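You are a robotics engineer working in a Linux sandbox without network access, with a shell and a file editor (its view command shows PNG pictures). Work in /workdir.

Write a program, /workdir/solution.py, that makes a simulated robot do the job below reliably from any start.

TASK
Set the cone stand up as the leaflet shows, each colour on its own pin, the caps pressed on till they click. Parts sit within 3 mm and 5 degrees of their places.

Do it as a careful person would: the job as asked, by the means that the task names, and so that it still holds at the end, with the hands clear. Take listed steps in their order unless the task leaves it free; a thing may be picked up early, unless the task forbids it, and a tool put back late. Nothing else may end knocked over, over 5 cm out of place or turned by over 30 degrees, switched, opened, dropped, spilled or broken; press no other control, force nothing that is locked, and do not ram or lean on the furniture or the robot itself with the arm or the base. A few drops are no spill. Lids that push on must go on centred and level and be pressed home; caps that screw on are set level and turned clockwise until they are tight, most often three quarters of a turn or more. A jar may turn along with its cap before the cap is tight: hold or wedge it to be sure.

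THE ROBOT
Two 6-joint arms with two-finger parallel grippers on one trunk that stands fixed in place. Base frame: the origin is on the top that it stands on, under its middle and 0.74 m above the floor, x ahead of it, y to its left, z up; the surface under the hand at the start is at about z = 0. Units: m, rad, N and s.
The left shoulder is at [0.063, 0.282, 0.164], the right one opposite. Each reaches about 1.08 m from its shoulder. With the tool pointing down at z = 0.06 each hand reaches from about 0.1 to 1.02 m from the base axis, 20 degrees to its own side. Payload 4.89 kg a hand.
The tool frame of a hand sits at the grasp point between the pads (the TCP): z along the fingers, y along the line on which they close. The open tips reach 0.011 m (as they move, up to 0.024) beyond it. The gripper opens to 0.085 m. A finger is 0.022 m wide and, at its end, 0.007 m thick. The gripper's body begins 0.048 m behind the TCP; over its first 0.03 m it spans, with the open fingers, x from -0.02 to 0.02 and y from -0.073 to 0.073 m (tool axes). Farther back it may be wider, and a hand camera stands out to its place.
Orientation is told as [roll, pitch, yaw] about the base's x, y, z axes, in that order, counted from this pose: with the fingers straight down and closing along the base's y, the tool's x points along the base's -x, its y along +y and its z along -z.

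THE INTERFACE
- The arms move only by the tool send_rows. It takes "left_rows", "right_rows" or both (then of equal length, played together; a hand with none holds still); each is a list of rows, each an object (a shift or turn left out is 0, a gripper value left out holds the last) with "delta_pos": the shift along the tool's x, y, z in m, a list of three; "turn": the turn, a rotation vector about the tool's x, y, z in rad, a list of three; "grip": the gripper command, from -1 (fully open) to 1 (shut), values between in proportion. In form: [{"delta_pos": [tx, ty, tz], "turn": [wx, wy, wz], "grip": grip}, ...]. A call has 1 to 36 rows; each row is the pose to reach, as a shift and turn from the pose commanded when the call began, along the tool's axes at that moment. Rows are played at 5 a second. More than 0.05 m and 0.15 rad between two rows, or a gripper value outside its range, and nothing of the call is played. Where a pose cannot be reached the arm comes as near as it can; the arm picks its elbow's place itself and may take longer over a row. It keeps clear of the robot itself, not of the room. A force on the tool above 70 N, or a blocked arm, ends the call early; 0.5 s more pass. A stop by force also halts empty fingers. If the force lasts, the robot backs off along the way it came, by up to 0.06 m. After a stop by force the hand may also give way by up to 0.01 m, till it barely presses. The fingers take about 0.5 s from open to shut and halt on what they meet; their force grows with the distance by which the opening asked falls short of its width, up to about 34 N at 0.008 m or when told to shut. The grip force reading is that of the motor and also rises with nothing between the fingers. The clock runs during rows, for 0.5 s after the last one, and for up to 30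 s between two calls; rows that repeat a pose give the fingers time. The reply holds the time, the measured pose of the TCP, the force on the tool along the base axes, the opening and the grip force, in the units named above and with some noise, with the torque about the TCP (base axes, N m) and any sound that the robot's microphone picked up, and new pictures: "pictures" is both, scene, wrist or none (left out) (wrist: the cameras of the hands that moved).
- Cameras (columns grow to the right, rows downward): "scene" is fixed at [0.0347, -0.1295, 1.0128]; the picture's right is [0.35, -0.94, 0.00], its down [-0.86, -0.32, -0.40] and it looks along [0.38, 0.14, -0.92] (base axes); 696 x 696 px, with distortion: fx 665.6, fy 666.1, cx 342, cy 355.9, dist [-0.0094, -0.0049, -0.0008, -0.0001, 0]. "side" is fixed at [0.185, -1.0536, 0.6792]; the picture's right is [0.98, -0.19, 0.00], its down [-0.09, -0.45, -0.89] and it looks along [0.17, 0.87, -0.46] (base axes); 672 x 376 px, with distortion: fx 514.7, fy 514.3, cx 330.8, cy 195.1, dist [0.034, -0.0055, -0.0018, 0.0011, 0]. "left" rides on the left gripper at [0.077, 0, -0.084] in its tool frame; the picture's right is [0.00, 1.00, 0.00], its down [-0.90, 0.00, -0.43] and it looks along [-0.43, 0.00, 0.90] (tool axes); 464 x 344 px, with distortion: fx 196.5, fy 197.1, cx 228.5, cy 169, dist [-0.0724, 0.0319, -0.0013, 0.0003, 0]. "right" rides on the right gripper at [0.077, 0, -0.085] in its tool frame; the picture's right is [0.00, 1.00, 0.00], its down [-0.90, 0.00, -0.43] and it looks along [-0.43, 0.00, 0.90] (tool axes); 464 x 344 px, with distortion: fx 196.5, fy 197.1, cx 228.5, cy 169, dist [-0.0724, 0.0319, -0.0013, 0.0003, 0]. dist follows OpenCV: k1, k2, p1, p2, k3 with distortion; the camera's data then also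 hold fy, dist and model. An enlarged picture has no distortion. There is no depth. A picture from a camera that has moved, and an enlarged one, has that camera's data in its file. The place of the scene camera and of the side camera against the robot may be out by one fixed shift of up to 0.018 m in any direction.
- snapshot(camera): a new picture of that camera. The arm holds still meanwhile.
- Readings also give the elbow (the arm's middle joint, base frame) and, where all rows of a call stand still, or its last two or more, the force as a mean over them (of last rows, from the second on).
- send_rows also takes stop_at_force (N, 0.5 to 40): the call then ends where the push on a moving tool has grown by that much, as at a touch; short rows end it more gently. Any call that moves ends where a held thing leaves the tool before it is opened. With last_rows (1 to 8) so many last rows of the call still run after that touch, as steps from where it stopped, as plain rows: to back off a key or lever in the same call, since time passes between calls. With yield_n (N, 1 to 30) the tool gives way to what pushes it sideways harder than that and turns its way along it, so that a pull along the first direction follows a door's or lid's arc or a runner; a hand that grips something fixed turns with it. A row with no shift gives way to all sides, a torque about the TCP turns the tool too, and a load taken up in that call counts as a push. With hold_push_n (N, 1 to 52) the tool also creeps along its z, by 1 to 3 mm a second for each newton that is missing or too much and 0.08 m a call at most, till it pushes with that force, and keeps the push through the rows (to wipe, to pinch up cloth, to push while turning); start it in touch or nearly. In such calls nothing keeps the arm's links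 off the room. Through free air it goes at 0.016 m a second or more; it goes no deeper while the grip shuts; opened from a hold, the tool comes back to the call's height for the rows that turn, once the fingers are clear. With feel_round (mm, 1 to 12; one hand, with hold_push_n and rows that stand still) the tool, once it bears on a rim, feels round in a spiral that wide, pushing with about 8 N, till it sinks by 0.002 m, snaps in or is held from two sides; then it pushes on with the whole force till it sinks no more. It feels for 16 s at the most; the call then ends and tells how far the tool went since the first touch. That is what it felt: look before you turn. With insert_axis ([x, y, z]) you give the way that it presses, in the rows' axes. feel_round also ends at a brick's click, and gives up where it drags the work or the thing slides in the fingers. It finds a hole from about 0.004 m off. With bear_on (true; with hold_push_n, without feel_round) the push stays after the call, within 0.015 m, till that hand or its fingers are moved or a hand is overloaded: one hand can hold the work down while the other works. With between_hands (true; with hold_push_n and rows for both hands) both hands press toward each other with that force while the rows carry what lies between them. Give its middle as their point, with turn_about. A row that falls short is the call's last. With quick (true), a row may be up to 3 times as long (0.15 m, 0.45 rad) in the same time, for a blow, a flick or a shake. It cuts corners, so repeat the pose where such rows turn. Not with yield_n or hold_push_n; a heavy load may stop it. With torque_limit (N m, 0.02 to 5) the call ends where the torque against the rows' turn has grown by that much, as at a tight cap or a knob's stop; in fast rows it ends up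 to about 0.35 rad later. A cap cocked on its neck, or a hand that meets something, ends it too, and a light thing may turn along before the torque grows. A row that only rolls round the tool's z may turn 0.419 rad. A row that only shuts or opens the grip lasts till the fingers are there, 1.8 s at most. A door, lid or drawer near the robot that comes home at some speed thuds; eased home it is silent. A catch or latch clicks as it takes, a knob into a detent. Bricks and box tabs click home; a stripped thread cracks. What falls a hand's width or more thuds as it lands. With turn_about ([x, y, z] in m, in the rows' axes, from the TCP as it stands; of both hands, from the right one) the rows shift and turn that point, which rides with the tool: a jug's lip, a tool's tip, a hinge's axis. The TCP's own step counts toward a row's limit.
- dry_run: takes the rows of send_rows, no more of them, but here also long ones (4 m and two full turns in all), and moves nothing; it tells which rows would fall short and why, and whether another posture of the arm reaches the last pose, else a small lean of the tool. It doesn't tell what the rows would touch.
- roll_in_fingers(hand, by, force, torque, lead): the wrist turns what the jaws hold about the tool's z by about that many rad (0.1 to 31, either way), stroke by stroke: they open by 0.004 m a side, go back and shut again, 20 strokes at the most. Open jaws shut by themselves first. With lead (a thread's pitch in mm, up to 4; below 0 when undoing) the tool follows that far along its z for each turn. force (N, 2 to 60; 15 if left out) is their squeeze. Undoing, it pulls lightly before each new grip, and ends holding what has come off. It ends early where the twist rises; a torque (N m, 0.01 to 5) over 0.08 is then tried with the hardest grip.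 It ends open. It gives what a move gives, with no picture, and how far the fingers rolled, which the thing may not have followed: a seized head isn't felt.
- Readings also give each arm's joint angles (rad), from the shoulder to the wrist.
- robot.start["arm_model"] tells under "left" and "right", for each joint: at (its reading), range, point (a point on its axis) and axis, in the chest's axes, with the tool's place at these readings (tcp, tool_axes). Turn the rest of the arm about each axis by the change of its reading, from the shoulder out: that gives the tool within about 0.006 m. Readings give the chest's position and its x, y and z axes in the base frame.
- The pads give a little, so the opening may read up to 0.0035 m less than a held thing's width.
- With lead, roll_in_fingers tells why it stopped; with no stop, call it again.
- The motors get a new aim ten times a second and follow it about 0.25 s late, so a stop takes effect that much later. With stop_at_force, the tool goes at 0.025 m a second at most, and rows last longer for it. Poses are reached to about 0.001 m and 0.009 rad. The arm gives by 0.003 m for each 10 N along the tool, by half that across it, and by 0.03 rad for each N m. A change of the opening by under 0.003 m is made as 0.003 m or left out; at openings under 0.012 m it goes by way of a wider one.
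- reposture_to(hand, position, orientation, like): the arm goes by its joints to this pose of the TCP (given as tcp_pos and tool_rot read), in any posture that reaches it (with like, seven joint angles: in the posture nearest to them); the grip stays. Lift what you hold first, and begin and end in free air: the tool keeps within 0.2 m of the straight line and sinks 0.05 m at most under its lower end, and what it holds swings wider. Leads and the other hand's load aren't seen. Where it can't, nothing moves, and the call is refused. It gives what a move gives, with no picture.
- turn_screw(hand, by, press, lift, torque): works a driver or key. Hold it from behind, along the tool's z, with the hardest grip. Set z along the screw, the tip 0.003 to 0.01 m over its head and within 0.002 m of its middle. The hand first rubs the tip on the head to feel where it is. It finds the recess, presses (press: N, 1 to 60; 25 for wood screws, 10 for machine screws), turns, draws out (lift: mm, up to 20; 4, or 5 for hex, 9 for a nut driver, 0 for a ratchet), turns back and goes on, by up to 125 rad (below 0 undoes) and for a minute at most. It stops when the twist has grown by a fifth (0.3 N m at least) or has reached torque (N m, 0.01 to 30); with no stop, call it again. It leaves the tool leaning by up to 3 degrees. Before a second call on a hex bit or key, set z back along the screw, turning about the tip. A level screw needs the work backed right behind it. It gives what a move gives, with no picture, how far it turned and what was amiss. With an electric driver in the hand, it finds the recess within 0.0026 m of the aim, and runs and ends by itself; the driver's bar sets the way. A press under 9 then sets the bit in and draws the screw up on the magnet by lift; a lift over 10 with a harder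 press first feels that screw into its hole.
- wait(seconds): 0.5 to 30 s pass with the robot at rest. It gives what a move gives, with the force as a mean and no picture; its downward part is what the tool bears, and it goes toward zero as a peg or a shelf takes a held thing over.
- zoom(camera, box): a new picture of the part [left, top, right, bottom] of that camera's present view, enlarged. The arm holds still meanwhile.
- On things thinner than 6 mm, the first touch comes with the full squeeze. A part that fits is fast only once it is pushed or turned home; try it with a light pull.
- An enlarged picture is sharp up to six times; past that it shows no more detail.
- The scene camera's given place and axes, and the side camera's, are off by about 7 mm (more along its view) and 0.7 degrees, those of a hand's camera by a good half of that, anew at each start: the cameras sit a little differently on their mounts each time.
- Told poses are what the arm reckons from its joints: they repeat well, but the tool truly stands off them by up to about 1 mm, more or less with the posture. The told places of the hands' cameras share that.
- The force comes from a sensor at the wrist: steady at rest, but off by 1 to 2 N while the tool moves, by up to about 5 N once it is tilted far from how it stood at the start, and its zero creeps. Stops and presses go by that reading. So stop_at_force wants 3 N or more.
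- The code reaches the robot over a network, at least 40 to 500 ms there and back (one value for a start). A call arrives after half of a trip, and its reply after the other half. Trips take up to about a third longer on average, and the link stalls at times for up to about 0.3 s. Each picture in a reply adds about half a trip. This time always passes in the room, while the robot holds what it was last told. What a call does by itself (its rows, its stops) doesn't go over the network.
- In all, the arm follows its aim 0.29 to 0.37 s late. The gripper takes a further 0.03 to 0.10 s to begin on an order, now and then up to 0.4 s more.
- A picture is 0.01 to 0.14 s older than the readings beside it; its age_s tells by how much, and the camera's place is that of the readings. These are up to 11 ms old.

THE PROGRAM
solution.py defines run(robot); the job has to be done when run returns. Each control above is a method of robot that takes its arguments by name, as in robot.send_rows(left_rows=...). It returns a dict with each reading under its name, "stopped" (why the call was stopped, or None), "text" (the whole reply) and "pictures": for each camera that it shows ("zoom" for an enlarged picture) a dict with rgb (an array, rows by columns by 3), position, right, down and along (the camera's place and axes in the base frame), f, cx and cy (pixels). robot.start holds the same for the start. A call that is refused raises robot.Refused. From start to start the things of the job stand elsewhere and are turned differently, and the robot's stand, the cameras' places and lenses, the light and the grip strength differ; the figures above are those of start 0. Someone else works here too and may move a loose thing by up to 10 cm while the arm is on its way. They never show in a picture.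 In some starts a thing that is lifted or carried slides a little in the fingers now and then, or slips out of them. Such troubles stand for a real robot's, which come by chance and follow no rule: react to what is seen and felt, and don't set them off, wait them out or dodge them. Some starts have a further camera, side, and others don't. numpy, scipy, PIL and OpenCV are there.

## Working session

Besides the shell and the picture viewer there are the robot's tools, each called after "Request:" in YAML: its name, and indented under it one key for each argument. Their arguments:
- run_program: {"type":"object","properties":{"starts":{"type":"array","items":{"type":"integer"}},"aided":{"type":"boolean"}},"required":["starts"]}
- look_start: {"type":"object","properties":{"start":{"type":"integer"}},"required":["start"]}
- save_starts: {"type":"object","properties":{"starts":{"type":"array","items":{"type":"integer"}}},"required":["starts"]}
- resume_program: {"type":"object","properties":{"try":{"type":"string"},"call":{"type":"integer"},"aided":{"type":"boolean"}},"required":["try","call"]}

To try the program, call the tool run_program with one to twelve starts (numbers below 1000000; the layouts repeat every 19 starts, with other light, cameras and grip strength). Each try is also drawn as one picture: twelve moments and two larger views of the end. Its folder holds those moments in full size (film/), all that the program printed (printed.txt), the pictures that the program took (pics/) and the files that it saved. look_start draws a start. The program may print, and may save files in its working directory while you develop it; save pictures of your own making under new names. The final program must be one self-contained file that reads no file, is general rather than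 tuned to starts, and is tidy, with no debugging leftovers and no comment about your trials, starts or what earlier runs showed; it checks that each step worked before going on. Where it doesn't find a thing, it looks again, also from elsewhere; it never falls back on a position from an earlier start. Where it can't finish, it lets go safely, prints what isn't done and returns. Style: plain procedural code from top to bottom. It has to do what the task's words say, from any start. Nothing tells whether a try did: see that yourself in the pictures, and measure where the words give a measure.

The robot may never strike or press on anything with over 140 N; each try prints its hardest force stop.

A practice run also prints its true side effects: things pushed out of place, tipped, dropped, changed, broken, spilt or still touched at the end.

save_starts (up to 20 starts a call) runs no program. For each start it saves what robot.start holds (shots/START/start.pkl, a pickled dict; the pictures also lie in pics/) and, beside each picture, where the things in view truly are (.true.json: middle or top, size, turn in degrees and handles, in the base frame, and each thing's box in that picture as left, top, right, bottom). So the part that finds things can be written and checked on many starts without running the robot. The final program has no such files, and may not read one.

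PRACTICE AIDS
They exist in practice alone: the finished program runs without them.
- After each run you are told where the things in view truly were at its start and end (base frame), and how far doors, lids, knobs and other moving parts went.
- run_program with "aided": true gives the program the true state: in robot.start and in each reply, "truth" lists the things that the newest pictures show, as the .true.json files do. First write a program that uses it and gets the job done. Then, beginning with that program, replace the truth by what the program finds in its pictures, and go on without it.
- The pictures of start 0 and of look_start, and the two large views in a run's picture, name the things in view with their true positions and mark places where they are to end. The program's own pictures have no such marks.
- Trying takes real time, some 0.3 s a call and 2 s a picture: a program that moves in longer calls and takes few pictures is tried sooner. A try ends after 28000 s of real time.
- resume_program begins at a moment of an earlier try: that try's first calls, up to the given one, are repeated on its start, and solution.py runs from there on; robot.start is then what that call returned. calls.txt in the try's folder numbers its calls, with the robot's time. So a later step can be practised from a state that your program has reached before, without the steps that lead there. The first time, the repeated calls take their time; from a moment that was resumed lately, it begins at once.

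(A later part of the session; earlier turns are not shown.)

```bash
cd /workdir && cat src/50_vision* src/55_search*
```

```text
# ---------------------------------------------------------------- pictures

CAMERA_MOUNT = pose((0.077, 0, -0.0843), np.array([[0, -0.9028, -0.4301], [1, 0, 0], [0, -0.4301, 0.9028]]))

USUAL_WOOD = np.array([0.18, -0.33, 4.6])

# Log of red and of blue over green, counted from the table's wood: lowest and highest.
TINTS = {"wood": ((-0.10, -0.14), (0.09, 0.11)), "grey": ((-0.36, 0.13), (-0.06, 0.48)),
         "orange": ((0.13, -1.4), (0.62, -0.04)), "red": ((0.45, 0.0), (1.6, 0.6)),
         "teal": ((-1.8, 0.0), (-0.5, 0.6)), "yellow": ((-0.22, -1.7), (0.13, -0.38))}


def camera_pose(job, picture):
    return picture["told"] @ job["camera_fix"][picture["hand"]]


def project(job, picture, points):
    """Pixels and depths of points."""
    local = place(inverse(camera_pose(job, picture)), points)
    depth = local[..., 2]
    return local[..., :2] / np.maximum(depth, 0.005)[..., None] * picture["f"] + picture["centre"], depth


def on_plane(job, picture, pixels, height):
    """Where the rays through pixels meet a level plane."""
    camera = camera_pose(job, picture)
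    slopes = (np.asarray(pixels, float) - picture["centre"]) / picture["f"]
    rays = np.concatenate([slopes, np.ones_like(slopes[..., :1])], axis=-1) @ camera[:3, :3].T
    return camera[:3, 3] + rays * ((height - camera[2, 3]) / np.minimum(rays[..., 2:], -1e-3))


def look_up(job, picture, image, points):
    """The values of an image at points of the room; 0 outside it."""
    pixels, depth = project(job, picture, points)
    columns, rows = np.moveaxis(np.round(pixels).astype(int), -1, 0)
    inside = (depth > 0.02) & (columns >= 0) & (columns < image.shape[1]) & (rows >= 0) & (rows < image.shape[0])
    return np.where(inside, image[rows * inside, columns * inside], 0)


def read_picture(job, hand, shot):
    """A picture together with where the robot stood when it was taken."""
    left, _, right = np.linalg.svd(np.c_[shot["right"], shot["down"], shot["along"]])
    rgb = np.asarray(shot["rgb"], np.float32)
    load = load_of(job, hand)
    screens = [(gripper_model(opening_of(job, hand)), tool(job, hand))]
    own, other = standing_spheres(job, hand), standing_spheres(job, OTHER[hand])
    return {"hand": hand, "told": pose(shot["position"], left @ right), "f": shot["f"],
            "centre": np.array([shot["cx"], shot["cy"]]), "rgb": rgb,
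            "smooth": cv2.GaussianBlur(22 * np.sqrt(rgb + 10), (0, 0), 0.8),
            "screens": screens, "load": load, "load_pose": load and load["pose"],
            "arms": (np.vstack([own[0][:WRIST - 4], other[0]]), np.r_[own[1][:WRIST - 4], other[1]])}


def photograph(job, hand, points=None, margin=0.012):
    """A picture by a hand's camera: of all it sees, or enlarged to show some points."""
    lens = job["lenses"][hand]
    size = np.array(lens["rgb"].shape[1::-1])
    low, high = np.zeros(2), size
    if points is not None:
        local = place(inverse(tool(job, hand) @ CAMERA_MOUNT @ job["camera_fix"][hand]), np.atleast_2d(points))
        depth = local[:, 2:].clip(0.03)
        rays = np.c_[(local[:, :2] / depth).clip(-1.4, 1.4), np.ones(len(local))]
        matrix = np.array([[lens["f"], 0, lens["cx"]], [0, lens.get("fy", lens["f"]), lens["cy"]], [0, 0, 1]])
        pixels = cv2.projectPoints(rays, np.zeros(3), np.zeros(3), matrix, np.asarray(lens.get("dist", [0.0] * 5), float))[0][:, 0]
        pad = margin * lens["f"] / depth
        low, high = (pixels - pad).min(axis=0).clip(0, size), (pixels + pad).max(axis=0).clip(0, size)
        half = size / 2 * np.clip(((high - low) / size).max(), 1 / 6, 1)
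        middle = ((low + high) / 2).clip(half, size - half)
        low, high = middle - half, middle + half
    reply = job["robot"].zoom(camera=hand, box=[int(round(value)) for value in (*low, *high)])
    return read_picture(job, hand, reply["pictures"]["zoom"])


def portrait(job, hand, part, margin=0.012):
    return photograph(job, hand, place(part["pose"], corners_of(part["model"])), margin)


def fill_hull(job, picture, mask, points):
    pixels, depth = project(job, picture, points)
    if depth.max() > 0.005:
        hull = cv2.convexHull(np.round(pixels.clip(-4000, 4000) * 4).astype(np.int32))
        cv2.fillConvexPoly(mask, hull, 1, cv2.LINE_8, 2)


def silhouette(job, picture, model, at, grow=0.0):
    mask = np.zeros(picture["rgb"].shape[:2], np.uint8)
    for shape in solids(model):
        corners = shape["corners"] + grow * np.sign(np.round(shape["corners"] - shape["corners"].mean(axis=0), 6))
        fill_hull(job, picture, mask, place(at, corners))
    return mask > 0


def robot_mask(job, picture):
    """The pixels that show the robot."""
    if "robot" not in picture:
        mask = np.zeros(picture["rgb"].shape[:2], np.uint8)
        eye = camera_pose(job, picture)[:3, 3]
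        circle = ring(1, 1)[0]
        for centre, radius in zip(*picture["arms"]):
            if project(job, picture, centre)[1] > radius:
                fill_hull(job, picture, mask, centre + 1.05 * radius * circle @ aligning(UP, unit(centre - eye)).T)
        mask = (mask > 0) | silhouette(job, picture, POST[:4], pose(), 0.003)
        picture["robot"] = mask | silhouette(job, picture, *picture["screens"][0], 0.003)
    return picture["robot"]


def taken_mask(job, picture, without=()):
    """The pixels that show the robot or a thing whose place is known."""
    mask = robot_mask(job, picture).copy()
    for part in known(job, without):
        at = picture["load_pose"] if part is picture["load"] else part["pose"]
        mask |= silhouette(job, picture, part["model"], at, 0.003)
    return mask


def free_mask(job, picture, part):
    """The pixels in which a part can be told by its colour; a bright one may stand before other parts."""
    without = [part] + [job["base"]] * (part["colour"] != "pale")
    if part is job["base"]:
        without += [other for other in job["parts"] if other["seat"]]
    key = [part["colour"]] + [other["pose"].tobytes() for other in known(job, without)]
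    if picture.get("free", (None,))[0] != key:
        free = ~taken_mask(job, picture, without)
        if part["kind"] in ("cone", "cap"):
            without += [other for other in job["parts"][2:] if other["colour"] != part["colour"]]
            free |= colours(job, picture)[part["colour"]] & ~taken_mask(job, picture, without)
        picture["free"] = (key, free)
    return picture["free"][1]


def table_mask(job, picture):
    """The pixels whose rays end on the table, ahead of the robot and short of the walls."""
    rows, columns = np.indices(picture["rgb"].shape[:2])
    ground = on_plane(job, picture, np.dstack([columns, rows]), 0.0)
    return (ground[..., 0] > -0.06) & np.all(ground[..., :2] < job["walls"], axis=-1) & (ground[..., 1] > -1.5)


def colours(job, picture):
    """Masks of the colours in a picture, judged against the table's wood."""
    if "colours" not in picture:
        logs = np.log(cv2.GaussianBlur(picture["rgb"], (0, 0), 0.8) + 6)
        tint = np.dstack([logs[..., 0] - logs[..., 1], logs[..., 2] - logs[..., 1], logs[..., 1]])
        wood = job["wood"][picture["hand"]]
        samples = tint[table_mask(job, picture) & ~robot_mask(job, picture)][::7]
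        wide = picture["f"] < job["lenses"][picture["hand"]]["f"] * 1.3
        for width in (0.2, 0.12, 0.08) if wide else (0.08,):
            close = samples[np.linalg.norm(samples[:, :2] - wood[:2], axis=1) < width]
            wood = np.median(close, axis=0) if len(close) > 1000 else wood
        if wide:
            job["wood"][picture["hand"]] = wood
        tint -= wood
        masks = {name: np.all((tint[..., :2] > low) & (tint[..., :2] < high), axis=-1)
                 for name, (low, high) in TINTS.items()}
        masks["orange"] |= (picture["rgb"][..., 0] > 248) & (tint[..., 1] < -0.2)
        masks["black"] = masks["grey"] & (tint[..., 2] < -0.3)
        masks["pale"] = masks["grey"] & (tint[..., 2] > -0.55)
        picture["colours"] = masks
    return picture["colours"]


# ---------------------------------------------------------------- matching a model's edges

ON_TABLE = np.diag([0.008, 0.008, 0.0005, 0.002, 0.002, 0.1])
UNBOUND = np.diag([0.006, 0.006, 0.008, 0.3, 0.3, 0.3])
CAMERA_DOUBT = np.array([0.004, 0.004, 0.004, 0.007, 0.007, 0.007])


def visible_edges(job, picture, part, at):
    """Points of a part's edges that are in plain view, with their pixels and normals there."""
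    eye = camera_pose(job, picture)[:3, 3]
    step = 5 * np.linalg.norm(eye - middle_of(part, at)) / picture["f"]
    points, tangents = model_edges(part["model"], place(inverse(at), eye), step)
    points, tangents = place(at, points), tangents @ at[:3, :3].T
    pixels, depth = project(job, picture, points)
    keep = (depth > 0.03) & np.all((pixels > 4) & (pixels < np.array(picture["rgb"].shape[1::-1]) - 5), axis=1)
    riding = riders(job, part, at)
    screens = picture["screens"] + [(other["model"], moved) for other, moved in riding]
    screens += [(other["model"], picture["load_pose"] if other is picture["load"] else other["pose"])
                for other in known(job, [part, *(other for other, _ in riding)])]
    for model, frame in screens:
        if keep.any():
            back = inverse(frame)
            local_eye, local = place(back, eye), place(back, points[keep])
            corners = 1000 * corners_of(model)
            close = hidden_by([box(corners.min(axis=0), corners.max(axis=0))], local_eye, local, 0.001)
            keep[np.flatnonzero(keep)[close]] = ~hidden_by(model, local_eye, local[close], 0.001)
    points, pixels = points[keep], pixels[keep]
    along = unit(project(job, picture, points + 1e-4 * tangents[keep])[0] - pixels)
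    return points, pixels, np.c_[-along[:, 1], along[:, 0]]


def profiles(picture, pixels, ways, offsets, half_width):
    """The colours along narrow bands that run some ways through pixels."""
    line = pixels[:, None] + offsets[None, :, None] * ways[:, None]
    sideways = np.c_[-ways[:, 1], ways[:, 0]][:, None]
    return np.mean([cv2.remap(picture["smooth"], (line + shift * sideways).astype(np.float32), None, cv2.INTER_LINEAR,
                              borderMode=cv2.BORDER_REPLICATE) for shift in range(-half_width, half_width + 1)], axis=0)


def nearest_edges(picture, pixels, normals, reach):
    """Along each normal: the offset in pixels of the likeliest edge within reach, and how clear it is."""
    offsets = np.arange(-reach - 1.5, reach + 1.6, 0.5)
    profile = profiles(picture, pixels, normals, offsets, 2)
    slope, offsets = np.linalg.norm(profile[:, 4:] - profile[:, :-4], axis=2), offsets[2:-2]
    peaks = (slope[:, 1:-1] >= slope[:, :-2]) & (slope[:, 1:-1] > slope[:, 2:])
    merit = peaks * slope[:, 1:-1].clip(0, 40) * np.exp(-1.1 * (offsets[1:-1] / reach) ** 2)
    rows, best = np.arange(len(pixels)), merit.argmax(axis=1) + 1
    before, strength, after = (slope[rows, best + shift] for shift in (-1, 0, 1))
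    fraction = (0.5 * (before - after) / np.minimum(before - 2 * strength + after, -1e-6)).clip(-1, 1)
    return offsets[best] + 0.5 * fraction, ((strength - 4) / 16).clip(0, 1) * (merit.max(axis=1) > 0)


def edge_equations(job, picture, part, at, reach):
    """Per edge point: how it moves with the part and with the camera, its offset, weight and tolerance."""
    points, pixels, normals = visible_edges(job, picture, part, at)
    if len(points) < 6:
        return np.zeros((0, 16))
    camera = camera_pose(job, picture)
    local = place(inverse(camera), points)
    span = float(np.clip(reach * picture["f"] / np.median(local[:, 2]), 2.5, 40))
    offsets, clarity = nearest_edges(picture, pixels, normals, span)
    push = np.c_[normals, -np.sum(normals * local[:, :2], axis=1) / local[:, 2]] * picture["f"] / local[:, 2:]
    in_room = push @ camera[:3, :3].T
    share = min(1.0, 80 / len(points))
    return np.c_[in_room, np.cross(points - middle_of(part, at), in_room), -push, -np.cross(local, push),
                 offsets, clarity, np.full(len(points), share), np.full(len(points), max(0.9, span / 3))]


def displaced(part, at, six):
    """A part's pose after a shift and a turn about its middle."""
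    pivot = middle_of(part, at)
    return pose(pivot) @ nudge(six) @ pose(-pivot) @ at


def fit(job, part, pictures, start, freedom, reach, lead=np.zeros(6), calibrate=False):
    """Moves a part's model onto the edges in pictures.

    The columns of freedom are the errors to expect of the start, as shifts and turns in the base's
    axes, and lead is a first guess at them. With calibrate, the camera's place is corrected as well.
    Gives the pose, the share of edges found, and the errors as found.
    """
    doubt = block_diag(freedom, np.diag(CAMERA_DOUBT * calibrate))
    at, moved, support = displaced(part, start, freedom @ lead), np.r_[lead, np.zeros(6)], 0.0
    for width in np.r_[reach, np.geomspace(reach, 0.0005, 6), 0.0005]:
        rows = np.vstack([edge_equations(job, picture, part, at, width) for picture in pictures])
        if len(rows) < 12:
            return start, 0.0, lead
        slopes, (offsets, clarity, share, tolerance) = rows[:, :12] @ doubt, rows[:, 12:].T
        step = np.zeros(12)
        for _ in range(6):
            misses = offsets - slopes @ step
            weights = clarity * share / (1 + (misses / tolerance) ** 2) ** 2
            step = np.linalg.solve(slopes.T @ (slopes * weights[:, None]) + np.eye(12),
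                                   slopes.T @ (weights * offsets) - moved)
        moved += step
        step = doubt @ step
        at = displaced(part, at, step[:6])
        job["camera_fix"][pictures[0]["hand"]] = job["camera_fix"][pictures[0]["hand"]] @ nudge(step[6:])
        support = float(np.mean((np.abs(misses) < 1.2) * np.minimum(1, 4 * clarity)))
    return at, support, moved[:6]


def hunt(job, part, pictures, start, freedom, reach, tries, enough=0.8):
    """Fits again and again from scattered guesses, so that no wrong edge can hold the model."""
    best = fit(job, part, pictures, start, freedom, reach)
    for index in range(tries):
        if best[1] > enough:
            break
        scatter = job["random"].normal(size=6)
        found = fit(job, part, pictures, start, freedom, reach, best[2] + 0.5 * scatter if index % 2 else scatter)
        if found[1] > best[1] + 0.01:
            best = found
    return best[:2]


def upper_faces(model, at):
    """A model made of the face that each of its boxes turns upward in a pose."""
    axis = np.abs(at[2, :3]).argmax()
    return [dict(shape, corners=shape["corners"][(shape["corners"] - shape["centre"])[:, axis] * at[2, axis] > 0])
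            for shape in model if shape["kind"] == "box"]


def likeness(job, part, pictures, at):
    """How well a part's outline and its colour agree in pictures, and how much of it is in view."""
    hits = misses = seen = 0.0
    for picture in pictures:
        body = silhouette(job, picture, part["model"], at)
        if not body.any():
            continue
        free, masks = free_mask(job, picture, part), colours(job, picture)
        rim = silhouette(job, picture, part["model"], at, 0.008) & ~silhouette(job, picture, part["model"], at, 0.001)
        pixels = project(job, picture, place(at, corners_of(part["model"])))[0]
        framed = np.mean(np.all((pixels >= 0) & (pixels < body.shape[::-1]), axis=1))
        own = masks[part["colour"]]
        foreign = masks["wood"] if part["kind"] == "cone" else ~own
        if part["kind"] == "guide":  # Its steep faces take on the table's colour.
            foreign = foreign & silhouette(job, picture, upper_faces(part["model"], at), at)
        seen = max(seen, framed * np.sum(body & free) / body.sum())
        for other, moved in riders(job, part, at):
            free = free & ~silhouette(job, picture, other["model"], moved, 0.003)
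        hits += np.sum(body & free & own) / body.sum()
        misses += (np.sum(body & free & foreign) + np.sum(rim & free & own)) / body.sum()
    return hits / (hits + misses + 0.02), seen


# ---------------------------------------------------------------- finding things

MAP_STEP = 0.003
MAP_X, MAP_Y = np.arange(-0.05, 0.9, MAP_STEP), np.arange(-0.7, 0.8, MAP_STEP)

# Length, width and height of the flat pale top by which a part is found.
SLABS = {"base": (0.25, 0.13, 0.018), "guide": (0.19, 0.025, 0.028), "mast": (0.25, 0.012, 0.012),
         "leaflet": (0.42, 0.19, 0.0)}


def ground_share(job, pictures, images, masks, height):
    """A map of a level plane: of the pictures that show each spot, the share in which it is marked."""
    spots = np.stack(np.meshgrid(MAP_X, MAP_Y, [height], indexing="ij"), axis=-1)[:, :, 0]
    votes = np.array([look_up(job, picture, mask * (1 + image), spots)
                      for picture, image, mask in zip(pictures, images, masks)])
    seen = (votes > 0).sum(axis=0)
    return ((votes == 2).sum(axis=0) / np.maximum(seen, 1)).astype(np.float32), seen > 0


def find_walls(job, pictures):
    """The table ends at the walls ahead and on the left."""
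    wood, _ = ground_share(job, pictures, [colours(job, p)["wood"] for p in pictures],
                           [~robot_mask(job, p) for p in pictures], 0.0)
    table = cv2.morphologyEx((wood > 0.3).astype(np.uint8), cv2.MORPH_OPEN, np.ones((9, 9), np.uint8))
    rows, columns = np.flatnonzero(table.sum(axis=1) > 30), np.flatnonzero(table.sum(axis=0) > 30)
    if len(rows) and len(columns):
        job["walls"] = np.array([MAP_X[rows[-1]], MAP_Y[columns[-1]]])


def slab_guesses(job, part, pictures, allowed):
    """Places and directions where a pale oblong of a part's size stands out from the table."""
    length, width, height = SLABS[part["kind"]]
    free = [free_mask(job, picture, part) & table_mask(job, picture) for picture in pictures]
    if part["kind"] == "leaflet":
        wood, seen = ground_share(job, pictures, [colours(job, p)["wood"] for p in pictures], free, height)
        share = (wood == 0).astype(np.float32)
    else:
        if any(other["seat"] for other in job["parts"]):
            free = [mask & (colours(job, p)["pale"] | colours(job, p)["wood"]) for mask, p in zip(free, pictures)]
        share, seen = ground_share(job, pictures, [colours(job, p)["pale"] for p in pictures], free, height)
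    signed = np.where(seen, 2 * share - 1, 0).astype(np.float32)
    span = np.arange(-int(0.6 * np.hypot(length, width) / MAP_STEP), int(0.6 * np.hypot(length, width) / MAP_STEP) + 1)
    x, y = np.meshgrid(span * MAP_STEP, span * MAP_STEP, indexing="ij")
    best, best_yaw = np.full(signed.shape, -2.0), np.zeros(signed.shape)
    for yaw in np.radians(np.arange(0, 180, 2 if width < 0.02 else 4)):
        outside = np.maximum(np.abs(x * np.cos(yaw) + y * np.sin(yaw)) - length / 2,
                             np.abs(y * np.cos(yaw) - x * np.sin(yaw)) - width / 2)
        inner, rim = outside <= 0, (outside > 0.002) & (outside < 0.011)
        score = cv2.filter2D(signed, -1, (inner / inner.sum() - rim / rim.sum()).astype(np.float32) / 2,
                             borderType=cv2.BORDER_CONSTANT)
        best_yaw[score > best] = yaw
        best = np.maximum(best, score)
    spots = np.stack(np.meshgrid(MAP_X, MAP_Y, indexing="ij"), axis=-1)
    best[~allowed(spots)] = -2
    for _ in range(2):
        peak = np.unravel_index(best.argmax(), best.shape)
        if best[peak] > 0.35:
            yield (*spots[peak], best_yaw[peak])
        best[np.linalg.norm(spots - spots[peak], axis=-1) < 0.06] = -2


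def blob_guesses(job, part, pictures, allowed):
    """Places and directions of patches of a part's colour that have about its size."""
    guesses = []
    for picture in pictures:
        mask = colours(job, picture)[part["colour"]] & free_mask(job, picture, part)
        mask = cv2.morphologyEx(mask.astype(np.uint8), cv2.MORPH_OPEN, np.ones((3, 3), np.uint8))
        for contour in cv2.findContours(mask, cv2.RETR_EXTERNAL, cv2.CHAIN_APPROX_NONE)[0]:
            moments = cv2.moments(contour)
            if moments["m00"] < 25:
                continue
            pixel = np.array([moments["m10"], moments["m01"]]) / moments["m00"]
            spot = on_plane(job, picture, pixel, MIDDLES[part["kind"]][2])
            if not allowed(spot[:2]):
                continue
            usual = silhouette(job, picture, part["model"], flat_pose(*spot[:2]) @ RESTS[part["kind"]][0]).sum()
            if 0.2 < moments["m00"] / max(usual, 1) < 4:
                guesses.append((abs(np.log(moments["m00"] / usual)), picture, pixel, contour[:, 0]))
    return [guess[1:] for guess in sorted(guesses, key=lambda guess: guess[0])]


def starting_poses(job, part, pictures, allowed, fallen):
    """Poses from which to start matching a part's model."""
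    rests = RESTS[part["kind"]] if fallen else RESTS[part["kind"]][:1]
    if part["kind"] in SLABS:
        for (x, y, yaw), rest, flip in itertools.product(slab_guesses(job, part, pictures, allowed), rests, (0, np.pi)):
            yield flat_pose(x, y, yaw + flip) @ rest
        if len(RESTS[part["kind"]]) == 1 and not (fallen and part["kind"] == "mast"):
            return
    tried = []
    for picture, pixel, contour in blob_guesses(job, part, pictures, allowed):
        for (index, rest), floor in itertools.product(enumerate(rests), (0, PLATE_TOP)):
            spot = on_plane(job, picture, pixel, floor + middle_of(part, rest)[2])
            on_plate = distance_to(MODELS["base"][:1], place(inverse(job["base"]["pose"]), spot * (1, 1, 0))) < 0.01
            if (floor and not on_plate) or any(index == done and np.linalg.norm(spot - other) < 0.008 for done, other in tried):
                continue
            tried.append((index, spot))
            longest = heading(np.linalg.svd(on_plane(job, picture, contour, spot[2]) - spot, full_matrices=False)[2][0])
            turns = 2 if part["kind"] in SLABS else 1 if abs(rest[2, 2]) > 0.99 else 12
            for yaw in longest + 2 * np.pi * np.arange(turns) / turns:
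                yield flat_pose(spot[0], spot[1], yaw, floor) @ rest


def propped_poses(job, part, picture, start):
    """Poses of a long part with its ends raised, all of which look alike in one picture."""
    flat = hunt(job, part, [picture], start, ON_TABLE, 0.006, 5)[0]
    eye, extent = camera_pose(job, picture)[:3, 3], np.ptp(corners_of(part["model"]), axis=0)
    ends = place(flat, MIDDLES[part["kind"]] + np.outer((-0.5, 0.5), extent * (extent == extent.max())))
    for heights in itertools.product((0, 0.018, 0.04, 0.065, 0.095), repeat=2):
        raised = ends + (eye - ends) * (heights / (eye[2] - ends[:, 2]))[:, None]
        rotation = aligning(ends[1] - ends[0], raised[1] - raised[0]) @ flat[:3, :3]
        yield pose(raised.mean(axis=0) - rotation @ MIDDLES[part["kind"]], rotation)


def search(job, part, pictures, near=None, within=0.13, fallen=False, hints=(), ruled_out=()):
    """Looks for a part in pictures, anywhere on the table or near a place; gives its pose or None."""
    def allowed(spots):
        free = np.all(spots < job["walls"], axis=-1) & (spots[..., 0] > -0.06) & (spots[..., 1] > -0.68)
        for spot in ruled_out:
            free &= np.linalg.norm(spots - spot[:2], axis=-1) > 0.025
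        return free if near is None else free & (np.linalg.norm(spots - near[:2], axis=-1) < within)

    def rate(at, support):
        sunk = place(at, corners_of(part["model"]))[:, 2].min() < -0.003
        if fallen and (sunk or room_round(job, part, outline(part, at)) < -0.004):
            return 0, 0, None
        alike, seen = likeness(job, part, pictures, at)
        if part["kind"] == "mast" and abs(at[2, 2]) > 0.9:
            alike = support - 0.2  # Upright, it mirrors the table, so its colour tells nothing.
        return alike * support * (alike > 0.5 and seen > 0.3 and support > 0.4), support, at

    starts = [(likeness(job, part, pictures, start)[0], start)
              for start in starting_poses(job, part, pictures, allowed, fallen)]
    starts = [start for alike, start in sorted(starts, key=lambda entry: -entry[0]) if alike > 0.25]
    reach = 0.025 if part["kind"] == "leaflet" else 0.006
    found = [(0, 0, None)]
    for start in [*hints, *starts[:24 if fallen else 4]]:
        found.append(rate(*hunt(job, part, pictures, start, ON_TABLE, reach, 5, 0.85 if fallen else 0.72)))
        if found[-1][0] > (0.85 if fallen else 0.45):
            break
    best = max(found, key=lambda entry: entry[0])
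    if fallen and best[1] < 0.75:
        starts = [*hints, *starts[:3]]
        if part["kind"] in ("cone", "mast", "guide"):
            fits = [fit(job, part, pictures, at, UNBOUND, reach) for picture in pictures[:2] for start in starts[-4:]
                    for at in propped_poses(job, part, picture, start) if at[2, 2] < 0.9 or part["kind"] == "guide"]
            starts += [at for at, *_ in sorted(fits, key=lambda entry: -entry[1])[:3]]
        for start in starts:
            askew = rate(*hunt(job, part, pictures, start, UNBOUND, reach, 12, 0.75))
            best = askew if askew[0] > best[0] + 0.06 else best
    return best[2]


def find_clutter(job, pictures):
    """Marks the room taken by other things: spots through which no picture sees the table."""
    spots = np.stack(np.meshgrid(np.arange(0.0, job["walls"][0], 0.01), np.arange(-0.8, job["walls"][1], 0.01),
                                 np.arange(0.015, 0.29, 0.015), indexing="ij"), axis=-1).reshape(-1, 3)
    clear, filled = np.zeros(len(spots), bool), np.zeros(len(spots), int)
    for picture in pictures:
        usable = table_mask(job, picture) & ~taken_mask(job, picture)
        other = (usable & ~colours(job, picture)["wood"]).astype(np.uint8)
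        other = cv2.dilate(cv2.morphologyEx(other, cv2.MORPH_OPEN, np.ones((3, 3), np.uint8)), np.ones((5, 5), np.uint8))
        votes = look_up(job, picture, usable * (1 + other), spots)
        clear |= votes == 1
        filled += votes == 2
    spots = spots[~clear & (filled >= 2)]
    for part in known(job):
        spots = spots[distance_to(part["model"], place(inverse(part["pose"]), spots)) > 0.025]
    job["clutter"] = cKDTree(np.vstack([spots, -9 * UP]))
```

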